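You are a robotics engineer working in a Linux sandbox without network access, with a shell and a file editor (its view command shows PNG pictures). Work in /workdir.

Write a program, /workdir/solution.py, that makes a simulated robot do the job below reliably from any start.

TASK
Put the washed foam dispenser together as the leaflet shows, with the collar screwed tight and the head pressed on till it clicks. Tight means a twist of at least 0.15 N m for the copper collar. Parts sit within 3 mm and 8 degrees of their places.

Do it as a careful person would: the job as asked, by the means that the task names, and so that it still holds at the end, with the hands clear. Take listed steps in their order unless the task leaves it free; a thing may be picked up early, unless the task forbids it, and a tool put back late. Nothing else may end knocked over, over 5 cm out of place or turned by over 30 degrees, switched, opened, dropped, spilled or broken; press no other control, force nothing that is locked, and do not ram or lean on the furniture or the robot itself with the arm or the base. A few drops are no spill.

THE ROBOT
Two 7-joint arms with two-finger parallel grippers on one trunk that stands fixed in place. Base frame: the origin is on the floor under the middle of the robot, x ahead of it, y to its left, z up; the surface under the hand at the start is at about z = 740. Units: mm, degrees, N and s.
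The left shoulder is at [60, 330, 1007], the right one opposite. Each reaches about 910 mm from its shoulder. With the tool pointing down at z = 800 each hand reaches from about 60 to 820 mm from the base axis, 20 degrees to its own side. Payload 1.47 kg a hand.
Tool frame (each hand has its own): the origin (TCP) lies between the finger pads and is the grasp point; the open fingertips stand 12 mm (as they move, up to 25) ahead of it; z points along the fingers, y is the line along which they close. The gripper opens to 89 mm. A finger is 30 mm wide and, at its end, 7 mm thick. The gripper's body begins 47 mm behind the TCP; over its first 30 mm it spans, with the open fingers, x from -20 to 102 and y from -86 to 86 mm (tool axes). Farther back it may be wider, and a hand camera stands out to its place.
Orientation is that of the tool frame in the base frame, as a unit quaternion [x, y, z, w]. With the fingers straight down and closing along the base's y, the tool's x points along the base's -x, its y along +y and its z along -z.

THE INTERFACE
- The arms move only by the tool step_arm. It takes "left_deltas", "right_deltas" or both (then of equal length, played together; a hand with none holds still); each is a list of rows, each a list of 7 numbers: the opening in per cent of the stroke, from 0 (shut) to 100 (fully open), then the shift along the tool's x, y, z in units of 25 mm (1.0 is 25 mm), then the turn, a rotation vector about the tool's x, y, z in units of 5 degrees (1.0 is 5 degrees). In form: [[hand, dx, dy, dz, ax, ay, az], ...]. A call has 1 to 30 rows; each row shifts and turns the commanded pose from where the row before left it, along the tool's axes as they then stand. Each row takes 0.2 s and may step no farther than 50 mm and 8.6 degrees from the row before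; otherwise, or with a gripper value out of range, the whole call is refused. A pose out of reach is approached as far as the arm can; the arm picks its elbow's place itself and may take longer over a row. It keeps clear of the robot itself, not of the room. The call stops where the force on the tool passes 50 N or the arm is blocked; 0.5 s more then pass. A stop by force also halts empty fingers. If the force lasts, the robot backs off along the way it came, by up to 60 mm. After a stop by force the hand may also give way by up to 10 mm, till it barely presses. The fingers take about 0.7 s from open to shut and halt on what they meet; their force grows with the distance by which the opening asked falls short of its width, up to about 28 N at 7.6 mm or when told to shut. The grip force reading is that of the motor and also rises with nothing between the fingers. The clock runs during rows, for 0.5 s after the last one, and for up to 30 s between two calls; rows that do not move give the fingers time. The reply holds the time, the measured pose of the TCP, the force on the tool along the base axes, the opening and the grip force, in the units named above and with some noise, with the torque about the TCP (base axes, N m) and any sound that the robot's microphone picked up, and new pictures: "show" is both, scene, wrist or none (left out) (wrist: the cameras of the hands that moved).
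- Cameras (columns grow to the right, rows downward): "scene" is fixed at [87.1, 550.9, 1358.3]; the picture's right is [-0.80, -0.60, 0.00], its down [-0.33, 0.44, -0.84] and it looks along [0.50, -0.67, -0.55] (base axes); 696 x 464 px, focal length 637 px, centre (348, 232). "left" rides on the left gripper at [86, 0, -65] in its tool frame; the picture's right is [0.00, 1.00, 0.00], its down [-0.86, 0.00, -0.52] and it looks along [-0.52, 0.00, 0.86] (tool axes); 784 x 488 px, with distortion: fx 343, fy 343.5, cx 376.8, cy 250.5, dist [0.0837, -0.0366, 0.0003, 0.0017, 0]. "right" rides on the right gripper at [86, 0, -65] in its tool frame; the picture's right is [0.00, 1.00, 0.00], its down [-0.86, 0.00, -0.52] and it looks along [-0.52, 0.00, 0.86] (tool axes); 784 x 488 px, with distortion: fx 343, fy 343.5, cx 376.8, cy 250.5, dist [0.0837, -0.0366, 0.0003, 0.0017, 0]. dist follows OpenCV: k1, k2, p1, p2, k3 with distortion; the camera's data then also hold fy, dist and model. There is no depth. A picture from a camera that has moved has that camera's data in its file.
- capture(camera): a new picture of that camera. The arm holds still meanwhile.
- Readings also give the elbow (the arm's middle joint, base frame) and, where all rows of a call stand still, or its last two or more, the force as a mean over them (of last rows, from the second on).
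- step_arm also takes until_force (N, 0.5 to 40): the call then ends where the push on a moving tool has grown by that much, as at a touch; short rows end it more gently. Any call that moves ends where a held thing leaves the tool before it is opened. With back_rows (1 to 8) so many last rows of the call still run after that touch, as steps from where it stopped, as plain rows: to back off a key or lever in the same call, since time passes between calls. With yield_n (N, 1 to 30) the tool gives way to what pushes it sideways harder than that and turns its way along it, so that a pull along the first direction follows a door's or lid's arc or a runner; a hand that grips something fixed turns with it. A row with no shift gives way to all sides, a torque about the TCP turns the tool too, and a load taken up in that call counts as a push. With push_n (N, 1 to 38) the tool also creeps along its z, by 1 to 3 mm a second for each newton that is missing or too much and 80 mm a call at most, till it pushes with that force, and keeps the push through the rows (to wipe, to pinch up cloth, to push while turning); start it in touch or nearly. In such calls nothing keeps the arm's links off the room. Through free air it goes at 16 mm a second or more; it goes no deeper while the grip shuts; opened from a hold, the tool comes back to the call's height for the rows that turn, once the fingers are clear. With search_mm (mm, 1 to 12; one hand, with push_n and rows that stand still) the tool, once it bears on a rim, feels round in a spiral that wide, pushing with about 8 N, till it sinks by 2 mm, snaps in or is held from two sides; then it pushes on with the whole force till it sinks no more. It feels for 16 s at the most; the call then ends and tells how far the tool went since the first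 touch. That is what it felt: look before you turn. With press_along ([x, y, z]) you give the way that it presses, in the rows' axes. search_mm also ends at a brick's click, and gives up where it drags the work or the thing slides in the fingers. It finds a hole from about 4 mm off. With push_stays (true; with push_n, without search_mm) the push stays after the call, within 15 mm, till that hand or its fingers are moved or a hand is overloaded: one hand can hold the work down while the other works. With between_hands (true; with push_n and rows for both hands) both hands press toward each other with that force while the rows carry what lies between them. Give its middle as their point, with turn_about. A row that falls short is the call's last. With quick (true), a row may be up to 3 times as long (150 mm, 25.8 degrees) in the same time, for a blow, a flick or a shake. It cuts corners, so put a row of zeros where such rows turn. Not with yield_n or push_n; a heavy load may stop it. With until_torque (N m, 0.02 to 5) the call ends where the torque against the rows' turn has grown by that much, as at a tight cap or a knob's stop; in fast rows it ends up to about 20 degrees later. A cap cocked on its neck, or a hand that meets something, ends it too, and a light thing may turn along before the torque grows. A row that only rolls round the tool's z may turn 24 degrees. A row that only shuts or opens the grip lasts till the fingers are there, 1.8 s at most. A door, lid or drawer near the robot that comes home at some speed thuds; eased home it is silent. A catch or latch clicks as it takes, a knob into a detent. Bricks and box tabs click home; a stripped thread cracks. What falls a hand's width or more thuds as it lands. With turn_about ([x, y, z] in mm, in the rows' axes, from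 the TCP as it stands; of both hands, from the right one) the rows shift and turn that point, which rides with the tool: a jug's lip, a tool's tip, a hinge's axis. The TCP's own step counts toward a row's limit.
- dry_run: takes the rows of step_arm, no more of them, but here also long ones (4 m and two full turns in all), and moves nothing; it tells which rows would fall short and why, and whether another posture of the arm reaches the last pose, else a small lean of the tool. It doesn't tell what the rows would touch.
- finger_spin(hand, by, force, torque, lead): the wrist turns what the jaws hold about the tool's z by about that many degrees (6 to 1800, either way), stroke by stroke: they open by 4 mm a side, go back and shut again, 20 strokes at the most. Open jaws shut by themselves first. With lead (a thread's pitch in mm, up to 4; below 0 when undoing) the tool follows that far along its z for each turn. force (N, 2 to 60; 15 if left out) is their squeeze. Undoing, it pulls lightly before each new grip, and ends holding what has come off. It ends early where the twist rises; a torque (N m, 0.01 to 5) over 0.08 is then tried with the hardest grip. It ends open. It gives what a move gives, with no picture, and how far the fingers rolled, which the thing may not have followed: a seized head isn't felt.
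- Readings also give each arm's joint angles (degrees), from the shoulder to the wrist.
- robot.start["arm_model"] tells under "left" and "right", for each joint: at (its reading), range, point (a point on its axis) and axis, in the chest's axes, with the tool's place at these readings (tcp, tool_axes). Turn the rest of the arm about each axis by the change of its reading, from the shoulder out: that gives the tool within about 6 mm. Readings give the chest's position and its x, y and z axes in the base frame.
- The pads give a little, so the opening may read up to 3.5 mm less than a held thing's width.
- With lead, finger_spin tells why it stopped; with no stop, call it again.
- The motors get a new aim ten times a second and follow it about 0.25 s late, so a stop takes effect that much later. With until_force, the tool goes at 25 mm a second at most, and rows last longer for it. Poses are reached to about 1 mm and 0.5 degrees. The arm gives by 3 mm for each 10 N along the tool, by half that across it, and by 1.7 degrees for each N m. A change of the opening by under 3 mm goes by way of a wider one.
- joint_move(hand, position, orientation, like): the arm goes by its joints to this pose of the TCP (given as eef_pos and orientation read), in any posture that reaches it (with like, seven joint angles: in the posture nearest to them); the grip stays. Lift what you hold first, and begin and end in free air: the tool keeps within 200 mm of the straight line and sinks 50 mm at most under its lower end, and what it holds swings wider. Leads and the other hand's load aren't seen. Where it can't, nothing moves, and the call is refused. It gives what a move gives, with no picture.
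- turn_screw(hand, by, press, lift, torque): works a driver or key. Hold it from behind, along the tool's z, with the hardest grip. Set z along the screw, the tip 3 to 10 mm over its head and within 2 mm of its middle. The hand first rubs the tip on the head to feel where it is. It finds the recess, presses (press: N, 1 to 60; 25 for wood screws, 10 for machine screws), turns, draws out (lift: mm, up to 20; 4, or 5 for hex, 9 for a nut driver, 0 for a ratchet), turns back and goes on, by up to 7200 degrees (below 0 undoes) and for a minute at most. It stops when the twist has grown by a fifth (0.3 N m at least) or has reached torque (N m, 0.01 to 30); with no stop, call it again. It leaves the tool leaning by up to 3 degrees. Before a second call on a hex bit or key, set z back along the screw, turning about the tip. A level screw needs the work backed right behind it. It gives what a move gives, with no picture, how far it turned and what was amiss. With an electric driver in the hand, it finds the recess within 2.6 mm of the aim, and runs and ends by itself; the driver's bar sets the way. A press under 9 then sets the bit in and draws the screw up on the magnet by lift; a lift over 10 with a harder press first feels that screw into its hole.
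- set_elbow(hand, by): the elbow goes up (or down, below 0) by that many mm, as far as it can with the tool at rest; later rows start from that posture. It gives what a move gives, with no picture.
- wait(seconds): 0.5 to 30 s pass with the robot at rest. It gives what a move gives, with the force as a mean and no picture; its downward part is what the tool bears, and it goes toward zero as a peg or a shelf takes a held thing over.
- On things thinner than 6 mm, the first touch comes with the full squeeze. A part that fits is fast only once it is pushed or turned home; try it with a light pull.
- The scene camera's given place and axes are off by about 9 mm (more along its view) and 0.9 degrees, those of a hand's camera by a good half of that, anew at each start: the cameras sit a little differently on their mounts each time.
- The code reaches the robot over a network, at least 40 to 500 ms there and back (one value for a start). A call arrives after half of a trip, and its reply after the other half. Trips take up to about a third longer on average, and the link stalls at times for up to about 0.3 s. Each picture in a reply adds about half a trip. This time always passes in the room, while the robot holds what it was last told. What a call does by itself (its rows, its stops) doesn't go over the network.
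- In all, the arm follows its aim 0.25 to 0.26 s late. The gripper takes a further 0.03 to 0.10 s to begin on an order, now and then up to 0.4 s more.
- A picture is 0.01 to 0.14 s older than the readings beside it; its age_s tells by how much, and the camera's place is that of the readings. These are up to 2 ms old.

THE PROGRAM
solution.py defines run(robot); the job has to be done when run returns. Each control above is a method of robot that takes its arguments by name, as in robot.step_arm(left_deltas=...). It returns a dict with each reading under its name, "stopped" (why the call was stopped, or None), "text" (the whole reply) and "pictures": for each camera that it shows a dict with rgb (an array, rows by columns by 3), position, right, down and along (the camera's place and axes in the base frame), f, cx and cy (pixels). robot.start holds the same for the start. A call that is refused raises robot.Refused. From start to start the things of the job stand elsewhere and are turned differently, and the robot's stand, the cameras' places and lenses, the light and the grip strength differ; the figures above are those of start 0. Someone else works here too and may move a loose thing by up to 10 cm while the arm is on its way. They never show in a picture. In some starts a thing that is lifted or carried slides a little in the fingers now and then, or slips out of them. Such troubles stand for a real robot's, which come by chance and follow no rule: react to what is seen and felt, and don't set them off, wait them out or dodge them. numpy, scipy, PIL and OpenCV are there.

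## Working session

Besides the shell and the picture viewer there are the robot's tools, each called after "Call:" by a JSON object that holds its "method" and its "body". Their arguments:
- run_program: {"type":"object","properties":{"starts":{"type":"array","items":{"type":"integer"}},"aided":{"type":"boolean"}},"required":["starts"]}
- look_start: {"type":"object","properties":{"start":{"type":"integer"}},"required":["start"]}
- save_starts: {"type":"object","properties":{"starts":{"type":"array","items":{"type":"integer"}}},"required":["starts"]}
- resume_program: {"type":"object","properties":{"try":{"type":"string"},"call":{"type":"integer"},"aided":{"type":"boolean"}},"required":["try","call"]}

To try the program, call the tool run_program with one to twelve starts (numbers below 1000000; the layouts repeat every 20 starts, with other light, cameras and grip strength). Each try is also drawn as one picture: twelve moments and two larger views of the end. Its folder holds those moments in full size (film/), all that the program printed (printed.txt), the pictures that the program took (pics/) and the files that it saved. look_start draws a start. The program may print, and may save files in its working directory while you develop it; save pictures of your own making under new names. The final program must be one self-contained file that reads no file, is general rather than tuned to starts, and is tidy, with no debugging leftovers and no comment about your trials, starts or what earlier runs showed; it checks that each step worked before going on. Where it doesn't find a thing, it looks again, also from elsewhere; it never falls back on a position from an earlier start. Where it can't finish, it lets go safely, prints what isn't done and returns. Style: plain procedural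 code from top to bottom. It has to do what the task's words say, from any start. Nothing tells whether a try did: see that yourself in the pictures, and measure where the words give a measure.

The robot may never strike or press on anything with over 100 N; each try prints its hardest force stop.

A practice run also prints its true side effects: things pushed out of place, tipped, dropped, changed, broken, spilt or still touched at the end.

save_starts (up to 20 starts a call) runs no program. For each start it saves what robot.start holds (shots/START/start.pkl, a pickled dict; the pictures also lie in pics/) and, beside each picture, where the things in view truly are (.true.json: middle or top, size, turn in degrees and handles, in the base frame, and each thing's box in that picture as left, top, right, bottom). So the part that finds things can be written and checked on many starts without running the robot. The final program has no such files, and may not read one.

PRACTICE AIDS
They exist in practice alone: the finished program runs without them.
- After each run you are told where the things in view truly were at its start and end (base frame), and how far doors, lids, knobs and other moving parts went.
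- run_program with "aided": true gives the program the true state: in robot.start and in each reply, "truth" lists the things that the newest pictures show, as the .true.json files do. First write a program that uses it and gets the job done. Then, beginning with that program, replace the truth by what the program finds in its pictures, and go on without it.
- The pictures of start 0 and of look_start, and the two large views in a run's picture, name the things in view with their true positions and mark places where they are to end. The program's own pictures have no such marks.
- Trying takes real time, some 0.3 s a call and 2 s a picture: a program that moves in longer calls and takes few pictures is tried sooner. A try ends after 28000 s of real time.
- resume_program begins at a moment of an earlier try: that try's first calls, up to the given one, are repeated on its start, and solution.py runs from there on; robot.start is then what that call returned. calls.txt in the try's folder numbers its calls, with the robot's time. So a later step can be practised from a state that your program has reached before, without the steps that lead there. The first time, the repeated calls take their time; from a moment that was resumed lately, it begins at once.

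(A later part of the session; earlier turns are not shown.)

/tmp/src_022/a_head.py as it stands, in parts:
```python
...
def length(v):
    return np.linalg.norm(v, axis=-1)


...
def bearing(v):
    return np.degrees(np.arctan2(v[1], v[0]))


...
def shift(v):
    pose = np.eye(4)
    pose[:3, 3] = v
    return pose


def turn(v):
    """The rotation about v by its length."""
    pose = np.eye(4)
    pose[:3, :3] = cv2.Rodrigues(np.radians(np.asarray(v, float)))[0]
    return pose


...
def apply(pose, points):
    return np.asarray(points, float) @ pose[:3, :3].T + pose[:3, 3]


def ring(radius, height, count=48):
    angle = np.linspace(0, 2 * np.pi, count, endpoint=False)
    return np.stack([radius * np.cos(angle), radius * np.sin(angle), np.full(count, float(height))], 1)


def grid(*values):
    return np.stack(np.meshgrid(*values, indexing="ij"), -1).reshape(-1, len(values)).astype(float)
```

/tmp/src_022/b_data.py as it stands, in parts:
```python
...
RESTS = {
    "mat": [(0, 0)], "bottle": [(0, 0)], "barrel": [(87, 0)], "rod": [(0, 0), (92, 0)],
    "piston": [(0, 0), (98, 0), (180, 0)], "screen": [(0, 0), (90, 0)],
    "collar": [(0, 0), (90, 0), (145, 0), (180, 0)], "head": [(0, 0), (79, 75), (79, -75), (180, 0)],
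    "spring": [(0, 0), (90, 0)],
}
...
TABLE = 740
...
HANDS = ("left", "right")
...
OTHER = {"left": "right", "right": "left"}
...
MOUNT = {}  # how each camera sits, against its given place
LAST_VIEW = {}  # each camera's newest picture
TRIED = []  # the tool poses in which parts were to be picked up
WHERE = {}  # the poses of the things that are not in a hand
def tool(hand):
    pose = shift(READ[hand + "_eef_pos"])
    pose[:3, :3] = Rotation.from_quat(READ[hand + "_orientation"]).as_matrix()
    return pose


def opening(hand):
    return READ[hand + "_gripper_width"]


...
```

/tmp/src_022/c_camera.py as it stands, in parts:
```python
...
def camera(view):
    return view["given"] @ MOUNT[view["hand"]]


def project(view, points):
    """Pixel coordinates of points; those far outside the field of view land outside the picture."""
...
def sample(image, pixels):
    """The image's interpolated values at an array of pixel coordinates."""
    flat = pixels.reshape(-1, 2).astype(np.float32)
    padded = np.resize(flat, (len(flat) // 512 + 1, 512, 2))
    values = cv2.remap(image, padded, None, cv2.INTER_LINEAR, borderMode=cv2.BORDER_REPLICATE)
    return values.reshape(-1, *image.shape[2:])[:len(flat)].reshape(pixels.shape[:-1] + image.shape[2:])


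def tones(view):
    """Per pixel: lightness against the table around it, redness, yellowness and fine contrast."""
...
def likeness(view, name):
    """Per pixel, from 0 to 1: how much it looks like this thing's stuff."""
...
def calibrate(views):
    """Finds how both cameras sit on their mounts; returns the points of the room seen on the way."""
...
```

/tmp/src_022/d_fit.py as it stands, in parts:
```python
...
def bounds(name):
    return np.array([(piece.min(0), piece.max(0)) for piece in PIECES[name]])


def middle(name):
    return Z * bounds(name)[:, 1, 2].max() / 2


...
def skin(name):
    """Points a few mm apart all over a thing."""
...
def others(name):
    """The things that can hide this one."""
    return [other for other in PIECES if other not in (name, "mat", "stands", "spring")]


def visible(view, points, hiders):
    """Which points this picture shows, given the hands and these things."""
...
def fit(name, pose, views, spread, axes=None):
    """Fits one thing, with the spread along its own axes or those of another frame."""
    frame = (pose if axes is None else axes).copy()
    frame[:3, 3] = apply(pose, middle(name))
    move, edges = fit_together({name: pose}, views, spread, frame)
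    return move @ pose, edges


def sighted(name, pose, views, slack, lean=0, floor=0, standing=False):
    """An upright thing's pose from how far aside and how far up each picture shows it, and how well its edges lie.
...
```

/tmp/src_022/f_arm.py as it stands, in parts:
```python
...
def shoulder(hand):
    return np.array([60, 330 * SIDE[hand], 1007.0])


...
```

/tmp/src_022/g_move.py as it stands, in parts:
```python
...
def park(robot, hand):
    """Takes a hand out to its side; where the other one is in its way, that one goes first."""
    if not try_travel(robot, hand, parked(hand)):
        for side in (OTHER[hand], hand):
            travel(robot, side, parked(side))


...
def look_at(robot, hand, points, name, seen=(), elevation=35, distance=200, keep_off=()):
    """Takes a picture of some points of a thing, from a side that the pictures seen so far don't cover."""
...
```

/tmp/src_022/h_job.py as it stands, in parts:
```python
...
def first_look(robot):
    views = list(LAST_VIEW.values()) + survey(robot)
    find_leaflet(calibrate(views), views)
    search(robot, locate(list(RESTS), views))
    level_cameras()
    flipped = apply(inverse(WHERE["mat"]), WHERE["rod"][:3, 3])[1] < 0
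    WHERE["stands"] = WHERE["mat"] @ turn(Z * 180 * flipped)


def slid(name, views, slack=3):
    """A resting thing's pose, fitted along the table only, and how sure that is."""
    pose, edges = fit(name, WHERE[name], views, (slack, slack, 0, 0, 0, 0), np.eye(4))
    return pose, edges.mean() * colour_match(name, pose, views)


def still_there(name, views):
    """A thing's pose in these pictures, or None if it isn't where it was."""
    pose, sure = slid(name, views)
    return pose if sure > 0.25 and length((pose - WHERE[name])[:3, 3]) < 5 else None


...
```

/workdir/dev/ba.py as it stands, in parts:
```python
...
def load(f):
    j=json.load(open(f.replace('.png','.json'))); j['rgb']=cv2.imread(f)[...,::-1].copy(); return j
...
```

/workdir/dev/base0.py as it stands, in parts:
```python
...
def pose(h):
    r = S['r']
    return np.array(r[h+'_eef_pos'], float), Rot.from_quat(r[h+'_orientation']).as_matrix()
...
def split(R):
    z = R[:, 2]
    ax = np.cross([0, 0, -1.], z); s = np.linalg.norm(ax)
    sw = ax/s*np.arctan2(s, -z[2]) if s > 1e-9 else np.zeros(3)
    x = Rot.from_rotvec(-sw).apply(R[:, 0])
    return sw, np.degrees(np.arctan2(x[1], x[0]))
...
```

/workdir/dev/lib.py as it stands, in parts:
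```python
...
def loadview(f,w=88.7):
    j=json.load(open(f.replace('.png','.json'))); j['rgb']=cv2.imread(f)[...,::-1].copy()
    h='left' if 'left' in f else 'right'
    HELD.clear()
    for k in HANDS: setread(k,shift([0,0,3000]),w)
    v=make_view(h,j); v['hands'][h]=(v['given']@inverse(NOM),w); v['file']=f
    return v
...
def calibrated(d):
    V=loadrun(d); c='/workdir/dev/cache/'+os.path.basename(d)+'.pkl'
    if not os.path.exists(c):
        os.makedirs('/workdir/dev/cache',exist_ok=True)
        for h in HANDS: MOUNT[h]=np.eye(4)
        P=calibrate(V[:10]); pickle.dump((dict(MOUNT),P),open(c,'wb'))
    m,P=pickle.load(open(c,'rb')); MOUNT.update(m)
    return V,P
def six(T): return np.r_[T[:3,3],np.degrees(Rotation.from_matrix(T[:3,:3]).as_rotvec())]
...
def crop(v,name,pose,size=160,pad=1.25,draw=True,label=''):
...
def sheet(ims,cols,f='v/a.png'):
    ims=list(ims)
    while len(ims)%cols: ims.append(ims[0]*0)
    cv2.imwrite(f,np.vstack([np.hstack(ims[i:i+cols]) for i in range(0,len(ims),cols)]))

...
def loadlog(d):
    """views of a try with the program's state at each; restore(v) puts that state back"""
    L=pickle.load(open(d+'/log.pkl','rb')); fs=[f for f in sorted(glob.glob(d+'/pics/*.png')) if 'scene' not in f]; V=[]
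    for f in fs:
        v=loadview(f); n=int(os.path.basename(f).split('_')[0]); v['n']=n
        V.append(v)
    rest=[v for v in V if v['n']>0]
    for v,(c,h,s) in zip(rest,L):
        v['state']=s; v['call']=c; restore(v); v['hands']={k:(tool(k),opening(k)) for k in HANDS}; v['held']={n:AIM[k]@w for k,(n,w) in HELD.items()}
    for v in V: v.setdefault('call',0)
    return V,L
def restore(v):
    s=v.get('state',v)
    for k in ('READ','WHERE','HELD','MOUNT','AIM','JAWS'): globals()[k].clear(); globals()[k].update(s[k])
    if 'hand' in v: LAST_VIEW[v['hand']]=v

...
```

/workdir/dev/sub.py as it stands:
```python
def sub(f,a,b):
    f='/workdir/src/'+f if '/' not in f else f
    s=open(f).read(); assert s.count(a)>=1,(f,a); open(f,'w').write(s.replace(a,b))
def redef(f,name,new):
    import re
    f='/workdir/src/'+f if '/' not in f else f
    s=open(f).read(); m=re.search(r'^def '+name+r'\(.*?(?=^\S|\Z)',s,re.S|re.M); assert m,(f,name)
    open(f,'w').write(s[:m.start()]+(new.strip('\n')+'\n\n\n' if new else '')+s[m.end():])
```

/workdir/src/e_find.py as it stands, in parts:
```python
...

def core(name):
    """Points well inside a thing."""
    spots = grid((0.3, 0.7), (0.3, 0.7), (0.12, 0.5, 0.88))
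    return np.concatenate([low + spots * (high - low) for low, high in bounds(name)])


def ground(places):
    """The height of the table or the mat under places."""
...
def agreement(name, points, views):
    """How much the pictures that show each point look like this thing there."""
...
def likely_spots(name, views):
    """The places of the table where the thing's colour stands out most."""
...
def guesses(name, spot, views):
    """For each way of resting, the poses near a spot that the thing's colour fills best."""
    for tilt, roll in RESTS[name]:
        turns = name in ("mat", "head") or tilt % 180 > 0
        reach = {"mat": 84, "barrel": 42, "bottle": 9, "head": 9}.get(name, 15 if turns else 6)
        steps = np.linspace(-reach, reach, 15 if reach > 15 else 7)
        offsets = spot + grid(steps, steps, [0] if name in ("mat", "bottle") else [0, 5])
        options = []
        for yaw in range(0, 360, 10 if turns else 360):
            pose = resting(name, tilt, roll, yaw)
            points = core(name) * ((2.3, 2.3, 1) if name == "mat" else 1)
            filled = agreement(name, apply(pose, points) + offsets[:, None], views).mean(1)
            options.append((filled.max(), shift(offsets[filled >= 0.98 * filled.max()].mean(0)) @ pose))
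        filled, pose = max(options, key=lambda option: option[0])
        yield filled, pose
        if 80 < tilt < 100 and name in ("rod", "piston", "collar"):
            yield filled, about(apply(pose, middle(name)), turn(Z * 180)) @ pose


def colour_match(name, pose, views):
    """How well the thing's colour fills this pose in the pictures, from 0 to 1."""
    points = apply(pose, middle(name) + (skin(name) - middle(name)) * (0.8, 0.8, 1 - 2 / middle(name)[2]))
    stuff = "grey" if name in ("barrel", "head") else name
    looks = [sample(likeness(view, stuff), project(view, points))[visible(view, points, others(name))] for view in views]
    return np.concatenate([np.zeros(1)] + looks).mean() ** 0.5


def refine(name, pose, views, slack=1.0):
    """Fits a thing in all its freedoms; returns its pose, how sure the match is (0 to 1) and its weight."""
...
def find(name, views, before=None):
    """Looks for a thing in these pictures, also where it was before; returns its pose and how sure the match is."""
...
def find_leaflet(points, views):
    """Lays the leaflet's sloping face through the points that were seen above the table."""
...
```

View /workdir/v/a.png

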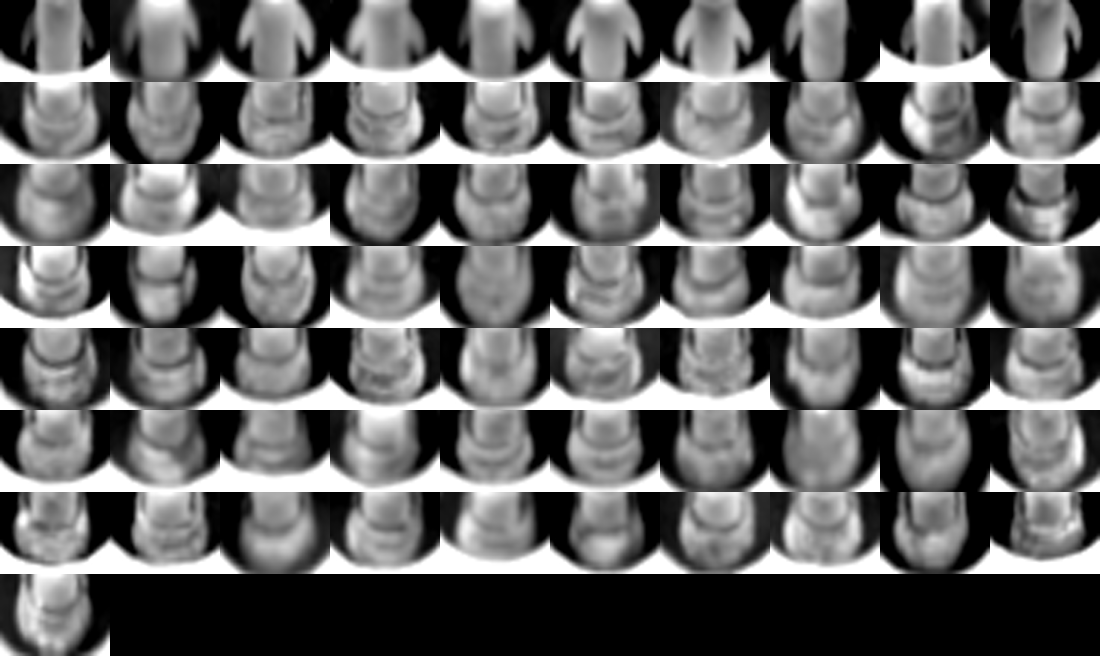

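```bash
cd /workdir && export OMP_NUM_THREADS=1 OPENBLAS_NUM_THREADS=1; cat > /tmp/t.py <<'E'
exec(open('/workdir/dev/lib.py').read())
data=pickle.load(open('/tmp/coil.pkl','rb')); F={};lab=[];seen=set()
for d,view,facing,w in data:
    restore(view); neg=d[:3]=='022' and d not in seen; seen.add(d); lab.append(not neg)
    def groove(pts,step):
        L=lambda p: sample(tones(view),project(view,apply(facing,p)))[:,0]
        return np.maximum(0,(L(pts+step)+L(pts-step))/2-L(pts)).mean()
    for z0,z1,dz,dy,ym in ((94,108,4,1,5),(94,108,3,1,4.5),(96,110,4,1,4.5),(94,106,4,1.2,4.5),(96,108,5,1.4,4.5),(94,108,4,1,4)):
        a=groove(grid([5],np.arange(-2.5,2.6,.5),range(z0,z1+1)),Z*dz); b=groove(grid([5],np.arange(-ym,ym+.1,.5),range(90,101)),Y*dy)
        F.setdefault(('a',z0,z1,dz),[]).append(np.log(a+.002)); F.setdefault(('b',z0,z1,dz,dy,ym),[]).append(-np.log(b+.002)); F.setdefault(('r',z0,z1,dz,dy,ym),[]).append(np.log((a+.002)/(b+.002)))
    view['maps']={}
lab=np.array(lab)
for n,f in F.items():
    f=np.array(f)
    if len(f)==len(lab): print('%-32s neg %s pos %s  d=%.1f'%(n,np.round(np.sort(f[~lab])[[0,4,-3,-2,-1]],2),np.round(np.sort(f[lab])[[0,1,2,3,30,-1]],2),(f[lab].mean()-f[~lab].mean())/(f[lab].std()+f[~lab].std())))
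E
python3 /tmp/t.py
```

```text
('b', 94, 108, 4, 1, 5)          neg [2.15 2.52 2.82 3.01 3.3 ] pos [3.52 3.6  3.63 3.74 4.16 4.94]  d=2.4
('r', 94, 108, 4, 1, 5)          neg [-3.15 -2.47 -2.29 -2.22 -1.16] pos [0.11 0.12 0.19 0.2  1.01 1.95]  d=3.6
('a', 94, 108, 3)                neg [-5.67 -5.47 -5.21 -5.11 -4.65] pos [-4.94 -4.62 -4.49 -4.27 -3.59 -2.72]  d=2.5
('b', 94, 108, 3, 1, 4.5)        neg [2.18 2.55 3.   3.15 3.34] pos [3.43 3.51 3.53 3.64 4.15 4.87]  d=2.2
('r', 94, 108, 3, 1, 4.5)        neg [-3.35 -2.77 -2.56 -2.33 -1.5 ] pos [-0.28 -0.27 -0.24 -0.23  0.56  1.48]  d=3.6
('a', 96, 110, 4)                neg [-5.57 -4.73 -4.58 -4.58 -4.03] pos [-4.71 -4.56 -4.45 -4.03 -3.25 -2.47]  d=1.7
('b', 96, 110, 4, 1, 4.5)        neg [2.18 2.55 3.   3.15 3.34] pos [3.43 3.51 3.53 3.64 4.15 4.87]  d=2.2
('r', 96, 110, 4, 1, 4.5)        neg [-3.28 -2.17 -2.01 -1.58 -0.88] pos [-0.44 -0.24 -0.24 -0.03  0.86  1.91]  d=2.6
('a', 94, 106, 4)                neg [-5.54 -5.22 -5.06 -4.78 -4.25] pos [-4.45 -4.26 -4.09 -3.82 -3.16 -2.24]  d=2.5
('b', 94, 106, 4, 1.2, 4.5)      neg [2.04 2.39 2.82 2.95 3.16] pos [3.21 3.33 3.36 3.44 3.97 4.76]  d=2.2
('r', 94, 106, 4, 1.2, 4.5)      neg [-3.17 -2.76 -2.43 -2.31 -1.29] pos [-0.11 -0.03  0.04  0.06  0.82  2.03]  d=3.6
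('a', 96, 108, 5)                neg [-5.48 -4.78 -4.56 -4.56 -3.71] pos [-4.29 -4.27 -4.18 -3.8  -2.87 -2.04]  d=1.8
('b', 96, 108, 5, 1.4, 4.5)      neg [1.97 2.3  2.69 2.81 3.08] pos [3.02 3.23 3.24 3.26 3.82 4.65]  d=2.1
('r', 96, 108, 5, 1.4, 4.5)      neg [-3.26 -2.39 -2.13 -2.09 -0.9 ] pos [-0.46 -0.36 -0.3  -0.06  1.    2.34]  d=2.7
('b', 94, 108, 4, 1, 4)          neg [2.87 3.1  3.35 3.63 3.77] pos [3.55 3.59 3.6  3.62 4.08 4.78]  d=1.5
('r', 94, 108, 4, 1, 4)          neg [-2.36 -2.08 -1.67 -1.49 -0.53] pos [-0.04 -0.02  0.01  0.04  0.87  1.84]  d=2.9
```

```bash
cd /workdir && export OMP_NUM_THREADS=1 OPENBLAS_NUM_THREADS=1 && python3 - <<'E'
exec(open('/workdir/dev/sub.py').read())
redef('h_job.py','coil_seen','''
def grooves(view, points, step):
    """How much these points lie in dark lines, against their neighbours a step to either side."""
    before, here, after = (sample(tones(view), project(view, points + way * step))[:, 0] for way in (-1, 0, 1))
    return np.maximum(0, (before + after) / 2 - here).mean() + 0.002


def coil_seen(robot):
    """Looks down into the barrel, where the spring shows as lines across the rod and a bare rod as lines along it."""
    hand = min(HANDS, key=lambda side: length(shoulder(side) - WHERE["barrel"][:3, 3]))
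    park(robot, OTHER[hand])
    view = look_at(robot, hand, apply(WHERE["barrel"], ring(5, 125, 12)), "spring", elevation=74, distance=170)
    barrel, _ = fit("barrel", WHERE["barrel"], [view], (1, 1, 0, 0, 0, 0))
    facing = shift(barrel[:3, 3]) @ turn(Z * bearing((camera(view) - barrel)[:3, 3]))
    across = grooves(view, apply(facing, grid([5], np.linspace(-2.5, 2.5, 11), range(94, 109))), Z * 4)
    along = grooves(view, apply(facing, grid([5], np.linspace(-5, 5, 21), range(90, 101))), facing[:3, 1])
    return across > along / 2
''')
E
dev/lg.sh 022_start96 20 50 170 | grep -v "survey\|park"; cat > /tmp/t.py <<'E'
exec(open('/workdir/dev/lib.py').read())
V,L=loadlog('runs/022_start96'); ims=[]
calls=[v['call'] for v in V]
for c in (30,47):
    i=calls.index(c); vs=V[i-1:i+1]; restore(vs[-1]); pose=WHERE['bottle']; print(pose[:3,3])
    for slack in (6,4,2): pose,edges=sighted('bottle',pose,vs,slack,standing=True)
    print(pose[:3,3],edges.mean(),colour_match('bottle',pose,vs),[(round(sighted('bottle',pose,[v],2,standing=True)[1].mean(),2),round(colour_match('bottle',pose,[v]),2)) for v in vs])
    for v in vs:
        pts=apply(pose,skin('bottle')*(.8,.8,1)); print(np.percentile(sample(tones(v),project(v,pts))[visible(v,pts,others('bottle'))][:,1:3],(10,50,90),axis=0).T.ravel())
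        ims.append(crop(v,'bottle',pose,380,2.2,True,str(v['call'])))
sheet(ims,4)
E
python3 /tmp/t.py
```

```text
 #20 pic r 
SLID (barrel) -> (<[535.2 20.2 764.9] z[0.1 -57.3 -0.4]> 0.75) 
 #21 t67 set_jaws<pick_up r [535. -103.9 836.1] F [-0.3 0.2 0.2] T -0.03 0.02 w 56.9 
 #22 t71 pick_up<transfer r [535.7 -103.8 780.9] F [-0.8 -0.1 0.3] T 0.01 0.04 w 56.9 
 #23 t73 set_jaws<pick_up r [536.2 -103.1 781.3] F [-0.4 -0.1 -0.2] T 0.02 0.01 w 38.4 | barrel(536,-38,765,90,-5)
 #24 t75 lift<pick_up r [535.1 -104.3 839.] F [0.1 0.3 -0.6] T 0.0 -0.01 w 38.4 | barrel(535,-39,823,90,-6)
PICK_UP (barrel False) -> True 
 #25 t78 swing_between<carry r [534.7 -167.4 902.6] F [-0.5 -0.4 -0.7] T 0.02 0.0 w 38.4 | barrel(535,-102,886,90,-15)
 #26 t81 swing_between<carry r [438.6 43.1 1051.5] F [-0.5 -1. 0.6] T 0.02 -0.02 w 38.4 | barrel(450,31,986,0)
 #27 t82 swing_between<carry r [395.9 145. 1010.9] F [0. -0.2 -0.4] T -0.02 0.02 w 38.4 | barrel(408,133,945,0)
 #28 pic r barrel(408,133,946,0)
 #29 t87 swing_between<look_at l [456.6 295. 951.5] F [0.5 -0.8 0.1] T 0.0 0.01 w 88.8 
 #30 pic l 
FOLLOW_BOTTLE () -> False 
 #32 t93 swing_between<swing_between r [481.5 -325.2 1083.8] F [0.2 0.5 0.3] T -0.01 0.01 w 38.4 | barrel(502,-328,1020,29)
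 #33 t95 swing_between<swing_between r [239.2 -520. 1059.7] F [-0.4 -0.5 -0.7] T -0.02 0.01 w 38.4 | barrel(256,-550,1002,45)
 #35 pic l 
 #37 pic l 
 #39 pic l 
 #41 pic l 
FOLLOW_BOTTLE () -> True 
 #43 t113 swing_between<swing_between r [483.5 -324.9 1083.7] F [-0.6 -1. 0.1] T -0.01 0.04 w 38.4 | barrel(505,-327,1019,30)
 #44 t115 swing_between<swing_between r [397.8 143.6 1011.8] F [0.2 0.1 -0.5] T 0.01 0.01 w 38.4 | barrel(409,132,946,0)
 #45 pic r 
 #46 t120 swing_between<look_at l [456.8 295.8 951.3] F [-0.3 1. -0.7] T 0.03 0.0 w 88.8 
 #47 pic l 
FOLLOW_BOTTLE () -> False 
 #49 t126 swing_between<swing_between r [483.2 -324.8 1084.1] F [-0.6 0.4 -0.1] T -0.05 0.0 w 38.4 | barrel(504,-327,1020,29)
 #50 t128 swing_between<swing_between r [240. -518.7 1060.] F [-0.6 0.1 0.6] T 0.03 0.01 w 38.4 | barrel(257,-549,1002,45)
[408.31 132.65 740.  ]
[409.11 132.33 740.01] 0.5650583 0.3576940392361369 [(np.float32(0.68), np.float64(0.98)), (np.float32(0.45), np.float64(0.0))]
[0.18 0.21 0.24 0.19 0.28 0.34]
[-0.04 -0.01  0.04 -0.03  0.02  0.08]
[408.66 132.61 740.  ]
[409.33 132.41 740.01] 0.5434676 0.34110415679578493 [(np.float32(0.7), np.float64(0.98)), (np.float32(0.45), np.float64(0.0))]
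[0.18 0.21 0.23 0.2  0.28 0.34]
[-0.04 -0.01  0.04 -0.02  0.02  0.08]
```

View /workdir/v/a.png

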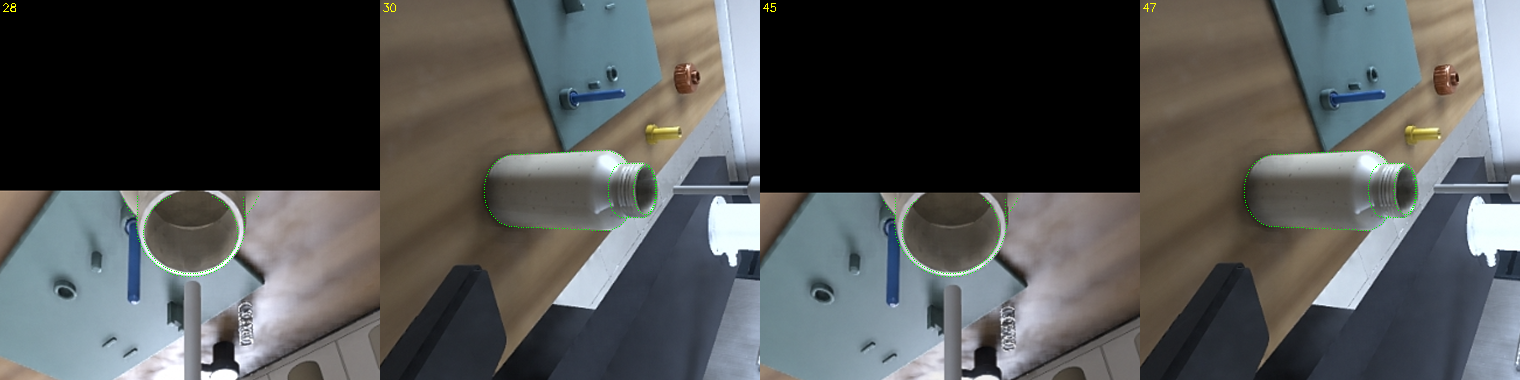

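```bash
cd /workdir && export OMP_NUM_THREADS=1 OPENBLAS_NUM_THREADS=1 && cat > /tmp/t.py <<'E'
exec(open('/workdir/dev/lib.py').read())
V,L=loadlog('runs/022_start96'); ims=[]
for v in V:
    if v['call'] in (30,35,37,41):
        restore(v); level = np.log(cv2.GaussianBlur(v["rgb"].astype(np.float32), None, 0.7) + 8); colour=-np.diff(level,axis=2); wood=np.all(colour>(0.12,.2),axis=2)
        pts=apply(WHERE['bottle'],skin('bottle')*(.8,.8,1)); m=apply(WHERE['mat'],skin('mat')*.8)
        print(v['call'],wood.mean(),np.median(colour[wood],axis=0),'bottle',np.median(sample(colour,project(v,pts)),axis=0),'mat',np.median(sample(colour,project(v,m)),axis=0))
        ims.append(cv2.resize(v['rgb'][...,::-1],None,fx=.5,fy=.5,interpolation=cv2.INTER_AREA))
sheet(ims,4)
E
python3 /tmp/t.py
```

```text
30 0.04969000920040147 [0.14 0.21] bottle [-0.    0.02] mat [-0.27 -0.09]
35 0.12804763298762128 [0.14 0.22] bottle [-0.02  0.  ] mat [-0.26 -0.09]
37 0.27211755603880894 [0.15 0.22] bottle [-0.01  0.02] mat [-0.27 -0.09]
41 0.2221321930411509 [0.15 0.23] bottle [-0.01  0.02] mat [-0.21 -0.1 ]
```

View /workdir/v/a.png

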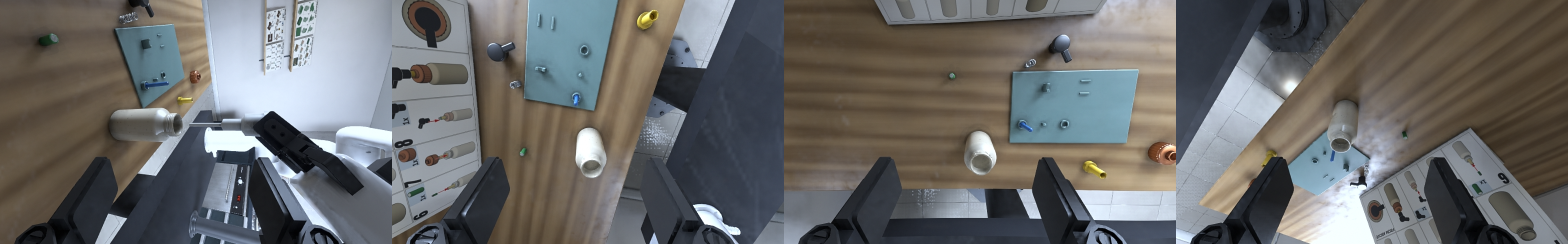

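```bash
cd /workdir && export OMP_NUM_THREADS=1 OPENBLAS_NUM_THREADS=1 && cat > /tmp/t.py <<'E'
exec(open('/workdir/dev/lib.py').read())
R=[]
for d in sorted(glob.glob('runs/01[569]_*')+glob.glob('runs/02*'))[int(sys.argv[1])::2]:
    if not os.path.exists(d+'/log.pkl'): continue
    V,L=loadlog(d); s0=[s for c,h,s in L if 'stands' in s['WHERE']][0]
    for h in HANDS:
        tab=[];rows=[]
        for i,v in enumerate(V):
            if v['hand']!=h: continue
            restore(v if i>=10 and 'stands' in v['state']['WHERE'] else s0)
            level = np.log(cv2.GaussianBlur(v["rgb"].astype(np.float32), None, 0.7) + 8); colour=-np.diff(level,axis=2); c=colour[::3,::3]; wood=np.all(c>(0.12,.2),axis=2)
            corr=np.float32((0.33, 0.4)) - np.median(c[wood], axis=0) if wood.mean()>.05 else np.zeros(2)
            if i<10:
                g=grid(range(280,601,8),range(-350,451,8),[TABLE]); tab.append(sample(colour,project(v,g))[visible(v,g,[])])
            out=[corr]
            for n in ('bottle','mat'):
                pts=apply(WHERE[n],skin(n)*(.8,.8,1)); ok=visible(v,pts,others(n)); out.append(np.median(sample(colour,project(v,pts))[ok],axis=0) if ok.mean()>.4 else np.full(2,np.nan))
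            rows.append(np.concatenate(out))
        R.append((d,h,np.percentile(np.concatenate(tab),(50,60,70,80,90),axis=0),np.array(rows)))
pickle.dump(R,open('/tmp/wb%s.pkl'%sys.argv[1],'wb'))
E
python3 /tmp/t.py 0 & python3 /tmp/t.py 1; wait; cat > /tmp/u.py <<'E'
import pickle,numpy as np
np.set_printoptions(precision=3,suppress=True)
R=pickle.load(open('/tmp/wb0.pkl','rb'))+pickle.load(open('/tmp/wb1.pkl','rb'))
def st(n,x): print(n,'median',np.nanmedian(x,0),'sd',np.nanstd(x,0),'p1',np.nanpercentile(x,1,axis=0),'p99',np.nanpercentile(x,99,axis=0))
st('raw     ',np.concatenate([r[3][:,2:] for r in R]))
st('within  ',np.concatenate([r[3][:,2:]-np.nanmedian(r[3][:,2:],0) for r in R]))
st('per view',np.concatenate([r[3][:,2:]+np.tile(r[3][:,:2],2) for r in R]))
for k in range(5): st('cam p%d '%(50+10*k),np.concatenate([r[3][:,2:]+np.tile((.33,.4)-r[2][k],2) for r in R]))
st('wood70',np.array([r[2][2] for r in R]))
E
python3 /tmp/u.py
```

```text
raw      median [ 0.121  0.158 -0.151  0.019] sd [0.053 0.053 0.05  0.044] p1 [-0.006  0.019 -0.259 -0.092] p99 [0.28  0.268 0.014 0.128]
within   median [0. 0. 0. 0.] sd [0.019 0.022 0.011 0.004] p1 [-0.063 -0.073 -0.01  -0.017] p99 [0.044 0.057 0.047 0.009]
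per view median [ 0.197  0.231 -0.072  0.099] sd [0.029 0.038 0.022 0.028] p1 [ 0.134  0.16  -0.136  0.029] p99 [ 0.268  0.334 -0.016  0.172]
cam p50  median [ 0.225  0.276 -0.049  0.136] sd [0.029 0.042 0.021 0.035] p1 [ 0.176  0.204 -0.083  0.076] p99 [0.308 0.388 0.016 0.225]
cam p60  median [ 0.211  0.253 -0.063  0.115] sd [0.027 0.035 0.019 0.026] p1 [ 0.166  0.19  -0.094  0.064] p99 [ 0.289  0.346 -0.004  0.169]
cam p70  median [ 0.201  0.236 -0.072  0.1  ] sd [0.026 0.032 0.019 0.023] p1 [ 0.154  0.175 -0.123  0.04 ] p99 [ 0.274  0.321 -0.013  0.145]
cam p80  median [ 0.191  0.222 -0.082  0.085] sd [0.025 0.03  0.02  0.023] p1 [ 0.143  0.16  -0.152  0.011] p99 [ 0.254  0.304 -0.022  0.125]
cam p90  median [ 0.178  0.204 -0.095  0.067] sd [0.024 0.03  0.02  0.024] p1 [ 0.129  0.14  -0.176 -0.016] p99 [ 0.239  0.286 -0.034  0.101]
wood70 median [0.248 0.314] sd [0.043 0.045] p1 [0.176 0.225] p99 [0.385 0.42 ]
```

```bash
cd /workdir && export OMP_NUM_THREADS=1 OPENBLAS_NUM_THREADS=1 && python3 - <<'E'
exec(open('/workdir/dev/sub.py').read())
redef('c_camera.py','tones','''
def shades(view):
    """Per pixel: the lightness, and the redness and yellowness as the camera gives them."""
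    level = np.log(cv2.GaussianBlur(view["rgb"].astype(np.float32), None, 0.7) + 8)
    return level.mean(2), -np.diff(level, axis=2)


def balance(views):
    """Finds each camera's colour cast from how it shows the wooden table."""
    table = grid(range(280, 601, 8), range(-350, 451, 8), [TABLE])
    for hand in HANDS:
        wood = [sample(shades(view)[1], project(view, table))[visible(view, table, [])] for view in views if view["hand"] == hand]
        CAST[hand] = np.float32(np.percentile(np.concatenate(wood), 70, axis=0) - (0.33, 0.4))


def tones(view):
    """Per pixel: lightness against the table around it, redness, yellowness and fine contrast."""
    if "tones" not in view["maps"]:
        light, colour = shades(view)
        colour -= CAST[view["hand"]]
        fine = np.minimum(abs(light - cv2.medianBlur(light, 5)), 0.15)
        fine = cv2.GaussianBlur(fine, None, 2)
        table = np.float32((colour[..., 1] > 0.25) | (colour[..., 0] < 0)) + 0.02
        around = cv2.blur(light * table, (121, 121)) / cv2.blur(table, (121, 121))
        view["maps"]["tones"] = np.dstack([light - around, colour, fine])
    return view["maps"]["tones"]
''')
sub('b_data.py','LAST_VIEW = {}','CAST = {}  # each camera\'s colour cast\nLAST_VIEW = {}')
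sub('h_job.py','''    find_leaflet(calibrate(views), views)
''','''    balance(views)
    find_leaflet(calibrate(views), views)
''')
sub('/workdir/dev/lib.py',"    rest=[v for v in V if v['n']>0]\n","    balance(V[:10]); rest=[v for v in V if v['n']>0]\n")
sub('/workdir/dev/lib.py',"    m,P=pickle.load(open(c,'rb')); MOUNT.update(m)\n","    m,P=pickle.load(open(c,'rb')); MOUNT.update(m); balance(V[:10])\n")
E
cat > dev/tfirst.py <<'E'
# first-look check on logged runs: tfirst.py 0|1
exec(open('/workdir/dev/lib.py').read())
S={}
for d in sorted(glob.glob('runs/019_*')+glob.glob('runs/02*'))[int(sys.argv[1])::2]:
    L=pickle.load(open(d+'/log.pkl','rb')); s0=[s for c,h,s in L if 'stands' in s['WHERE']][0]
    fs=[f for f in sorted(glob.glob(d+'/pics/*.png')) if 'scene' not in f][:10]; V=[loadview(f) for f in fs]; restore(s0); balance(V); W=dict(WHERE); WHERE.clear()
    if 'leaflet' in W: WHERE['leaflet']=W['leaflet']
    for n in RESTS:
        p,s=find(n,V); e=99 if p is None else length(apply(p,middle(n))-apply(W[n],middle(n))); S.setdefault(n,[]).append((round(float(s),2),d.split('start')[1]))
        WHERE[n]=W[n]
        if e>3.5: print(d,n,'%.2f %.1f'%(s,e))
for n in S: print(n,sorted(S[n])[:4])
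E
python3 dev/tfirst.py 0 > /tmp/o0 & python3 dev/tfirst.py 1 > /tmp/o1; wait; cat /tmp/o0 /tmp/o1
```

```text
runs/021_start109 mat 0.30 71.1
mat [(0.3, '109'), (0.52, '80'), (0.56, '76'), (0.58, '60')]
bottle [(0.52, '69'), (0.54, '66'), (0.54, '72'), (0.54, '76')]
barrel [(0.63, '62'), (0.63, '93'), (0.65, '80'), (0.65, '91')]
rod [(0.63, '68'), (0.63, '78'), (0.64, '84'), (0.64, '86')]
piston [(0.51, '93'), (0.53, '91'), (0.54, '109'), (0.54, '86')]
screen [(0.47, '86'), (0.47, '91'), (0.47, '93'), (0.48, '62')]
collar [(0.46, '109'), (0.47, '149'), (0.47, '68'), (0.47, '86')]
head [(0.58, '76'), (0.58, '93'), (0.58, '95'), (0.59, '60')]
spring [(0.58, '91'), (0.59, '66'), (0.6, '69'), (0.6, '76')]
mat [(0.56, '61'), (0.56, '96'), (0.59, '65'), (0.59, '81')]
bottle [(0.48, '75'), (0.51, '87'), (0.52, '61'), (0.54, '77')]
barrel [(0.62, '61'), (0.63, '96'), (0.65, '81'), (0.67, '65')]
rod [(0.59, '61'), (0.62, '70'), (0.63, '67'), (0.63, '87')]
piston [(0.49, '90'), (0.5, '73'), (0.54, '81'), (0.56, '83')]
screen [(0.46, '77'), (0.46, '90'), (0.47, '61'), (0.47, '70')]
collar [(0.47, '89'), (0.48, '65'), (0.48, '67'), (0.49, '129')]
head [(0.58, '85'), (0.59, '87'), (0.61, '75'), (0.62, '61')]
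spring [(0.54, '75'), (0.56, '90'), (0.58, '70'), (0.59, '94')]
```

```bash
cd /workdir && export OMP_NUM_THREADS=1 OPENBLAS_NUM_THREADS=1 && grep "FIND (mat" runs/021_start109/debug.txt; cat > /tmp/t.py <<'E'
exec(open('/workdir/dev/lib.py').read())
d='runs/021_start109'
L=pickle.load(open(d+'/log.pkl','rb')); s0=[s for c,h,s in L if 'stands' in s['WHERE']][0]
fs=[f for f in sorted(glob.glob(d+'/pics/*.png')) if 'scene' not in f][:10]; V=[loadview(f) for f in fs]; restore(s0); balance(V); W=dict(WHERE); WHERE.clear(); WHERE['leaflet']=W['leaflet']; print(CAST)
for sp in likely_spots('mat',V):
  for f,q in guesses('mat',sp,V): m=refine('mat',q,V); print(sp,f,q[:3,3],bearing(q[:3,0]),m[0][:3,3],m[1:])
ims=[cv2.resize(v['rgb'][...,::-1],None,fx=.38,fy=.38,interpolation=cv2.INTER_AREA) for v in V[::2]]+[cv2.resize(cv2.cvtColor(np.uint8(255*likeness(v,'mat')),8),None,fx=.38,fy=.38,interpolation=cv2.INTER_AREA) for v in V[::2]]
m=apply(W['mat'],skin('mat')*.8)
for v in V: print(v['hand'][0],np.median(sample(tones(v),project(v,m)),axis=0)[1:3],end=' ')
sheet(ims,5)
E
python3 /tmp/t.py
```

```text
FIND (mat None) -> (<[550.8 -33.4 740. ] z[ 0.   0.  57.3]> 0.09) 
FIND (mat None) -> (<[489.4  29.4 740. ] z[ 0.   0.  57.3]> 0.58) 
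{'left': array([ 0.01, -0.  ], dtype=float32), 'right': array([-0.08, -0.05], dtype=float32)}
[472.5   5.    0. ] 0.4877354 [508.5   8.  740. ] 80.0 [540.76 -19.87 740.  ] (np.float64(0.29840178201513673), np.float64(167.24880833105908))
l [-0.04  0.12] r [-0.04  0.12] l [-0.06  0.13] l [-0.06  0.13] l [-0.06  0.13] l [-0.02  0.11] r [-0.06  0.13] r [-0.06  0.13] r [-0.06  0.13] r [-0.07  0.13] 
```

View /workdir/v/a.png

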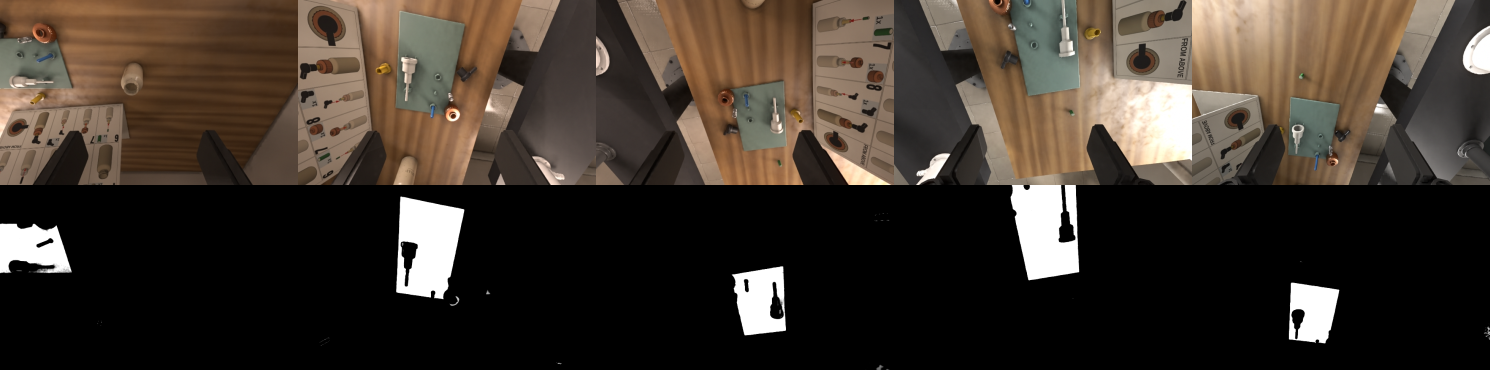

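```bash
cd /workdir && export OMP_NUM_THREADS=1 OPENBLAS_NUM_THREADS=1 && python3 - <<'E'
exec(open('/workdir/dev/sub.py').read())
redef('e_find.py','core','''
def core(name):
    """Points well inside a thing."""
    across = np.linspace(0.04, 0.96, 6)
    spots = grid(across, across, [0.9]) if name == "mat" else grid((0.3, 0.7), (0.3, 0.7), (0.12, 0.5, 0.88))
    return np.concatenate([low + spots * (high - low) for low, high in bounds(name)])
''')
sub('e_find.py','''            points = core(name) * ((2.3, 2.3, 1) if name == "mat" else 1)
            filled = agreement(name, apply(pose, points) + offsets[:, None], views).mean(1)
''','''            filled = agreement(name, apply(pose, core(name)) + offsets[:, None], views).mean(1)
''')
E
sed 's/for n in RESTS:/for n in ["mat"]:/' dev/tfirst.py > /tmp/t.py; python3 /tmp/t.py 0 > /tmp/o0 & python3 /tmp/t.py 1 > /tmp/o1; wait; cat /tmp/o0 /tmp/o1
# every find under the threshold, every false follow, and low slid values in recent runs
for d in runs/019_* runs/02*; do grep -H -E "^(FIND|SLID)" $d/debug.txt | awk '{s=$NF; sub(/\)/,"",s); if (s+0<0.36) print}' | sed 's/runs.//; s/.debug.txt//; s/  */ /g; s/<[^>]*>//g'; done | tr '\n' ';' | cut -c1-2600; grep -h REFUSED runs/02*/debug.txt | sed 's/\[.*\]//' | cut -c1-200 | sort | uniq -c
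```

```text
mat [(0.52, '80'), (0.55, '76'), (0.56, '109'), (0.59, '60')]
mat [(0.56, '61'), (0.56, '96'), (0.58, '81'), (0.59, '65')]
019_start60:FIND (barrel None) -> ( 0.03) ;019_start60:SLID (bottle) -> ( 0.15) ;019_start60:SLID (bottle) -> ( 0.13) ;019_start60:SLID (bottle) -> ( 0.13) ;019_start60:FIND (head None) -> ( 0.16) ;019_start60:FIND (head None) -> ( 0.19) ;019_start60:FIND (head None) -> ( 0.19) ;019_start60:FIND (head None) -> ( 0.20) ;019_start61:SLID (head) -> ( 0.01) ;019_start62:SLID (collar) -> ( 0.00) ;019_start64:FIND (rod ) -> ( 0.00) ;019_start65:FIND (head None) -> ( 0.22) ;020_start76:SLID (collar) -> ( 0.00) ;021_start109:FIND (mat None) -> ( 0.09) ;021_start129:SLID (piston) -> ( 0.00) ;021_start129:SLID (collar) -> ( 0.34) ;021_start149:FIND (mat None) -> ( 0.28) ;021_start79:SLID (head) -> ( 0.00) ;021_start80:FIND (spring None) -> ( 0.04) ;021_start80:FIND (spring None) -> ( 0.06) ;021_start80:FIND (spring None) -> ( 0.11) ;021_start80:FIND (spring None) -> ( 0.13) ;021_start83:SLID (piston) -> ( 0.00) ;022_start86:SLID (bottle) -> ( 0.01) ;022_start88:SLID (head) -> ( 0.00) ;022_start96:SLID (bottle) -> ( 0.00) ;022_start96:SLID (bottle) -> ( 0.00) ;022_start96:SLID (bottle) -> ( 0.01) ;022_start96:SLID (bottle) -> ( 0.00) ;
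     12 REFUSED joint_move  it found no way there; nothing moved
```

```bash
cd /workdir && export OMP_NUM_THREADS=1 OPENBLAS_NUM_THREADS=1 && cat > dev/tslid.py <<'E'
exec(open('/workdir/dev/lib.py').read())
import re
S={};ims=[]
for d in sorted(glob.glob('runs/01[69]_*')+glob.glob('runs/02*')):
    pics=[];ev=[]
    for l in open(d+'/debug.txt'):
        m=re.match(r'  #(\d+) pic',l)
        if m: pics.append(int(m[1]))
        m=re.match(r'SLID \((\w+)\).* (\S+)\) *$',l)
        if m: ev.append((len(pics)-1,m[1],float(m[2])))
    L=pickle.load(open(d+'/log.pkl','rb')); fs=[f for f in sorted(glob.glob(d+'/pics/*.png')) if 'scene' not in f]; balance([loadview(f) for f in fs[:10]]); fs=fs[2:]
    for i,n,old in ev:
        v=loadview(fs[i]); v['state']=L[i][2]; restore(v); v['hands']={k:(tool(k),opening(k)) for k in HANDS}
        t=v['state']['T'][n]
        p,s=slid(n,[v]); moved=length(apply(WHERE[n],middle(n))[:2]-t[:2])>(16 if n=='head' else 6)
        S.setdefault('moved' if moved else n,[]).append((round(float(s),2),old,d.split('start')[1]))
        if not moved and s<.38: ims.append(crop(v,n,p,250,1.5,True,'%s %.2f'%(d[5:],s)))
for n in S: print(n,len(S[n]),sorted(S[n])[:5] if n!='moved' else sorted(S[n])[-5:])
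if ims: sheet(ims,6)
E
python3 dev/tslid.py
```

```text
barrel 53 [(0.4, 0.36, '58'), (0.54, 0.55, '90'), (0.58, 0.6, '76'), (0.6, 0.56, '58'), (0.64, 0.66, '109')]
rod 55 [(0.5, 0.49, '64'), (0.62, 0.62, '83'), (0.63, 0.65, '59'), (0.65, 0.64, '58'), (0.66, 0.66, '61')]
spring 52 [(0.42, 0.45, '52'), (0.45, 0.45, '50'), (0.47, 0.47, '88'), (0.48, 0.48, '62'), (0.5, 0.5, '90')]
piston 51 [(0.37, 0.39, '84'), (0.42, 0.46, '93'), (0.43, 0.45, '91'), (0.44, 0.44, '73'), (0.52, 0.52, '96')]
screen 51 [(0.26, 0.27, '59'), (0.41, 0.42, '73'), (0.46, 0.46, '61'), (0.46, 0.46, '70'), (0.47, 0.46, '53')]
collar 51 [(0.34, 0.34, '129'), (0.41, 0.41, '149'), (0.44, 0.43, '76'), (0.44, 0.44, '67'), (0.45, 0.44, '93')]
bottle 56 [(0.33, 0.36, '91'), (0.34, 0.15, '60'), (0.43, 0.13, '60'), (0.44, 0.58, '58'), (0.45, 0.43, '84')]
head 102 [(0.42, 0.43, '92'), (0.42, 0.43, '93'), (0.43, 0.47, '55'), (0.45, 0.45, '72'), (0.46, 0.45, '91')]
moved 7 [(0.0, 0.0, '76'), (0.0, 0.0, '79'), (0.0, 0.0, '83'), (0.0, 0.0, '88'), (0.02, 0.01, '61')]
```

View /workdir/v/a.png

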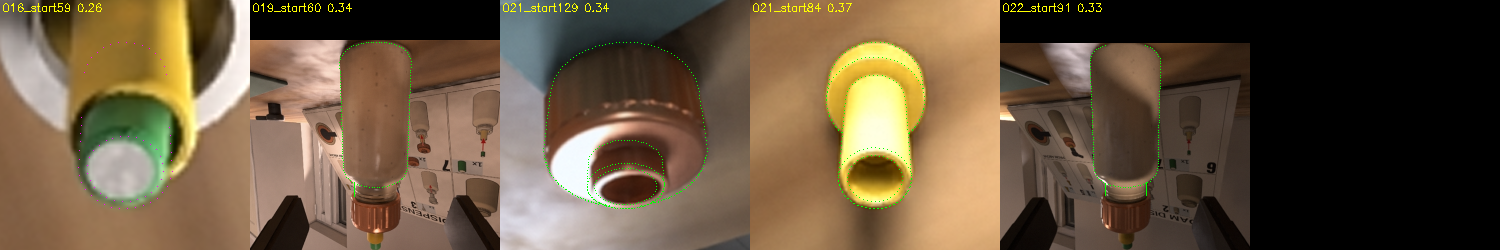

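```bash
cd /workdir && python3 - <<'E'
exec(open('/workdir/dev/sub.py').read())
sub('h_job.py','sure > 0.25 and','sure > 0.22 and')
E
dev/build.sh && cp -r src /tmp/src_023; df -h /workdir | tail -1
```

```text
1726 solution.py
/dev/vda        252G  4.4G   77G   6% /
```

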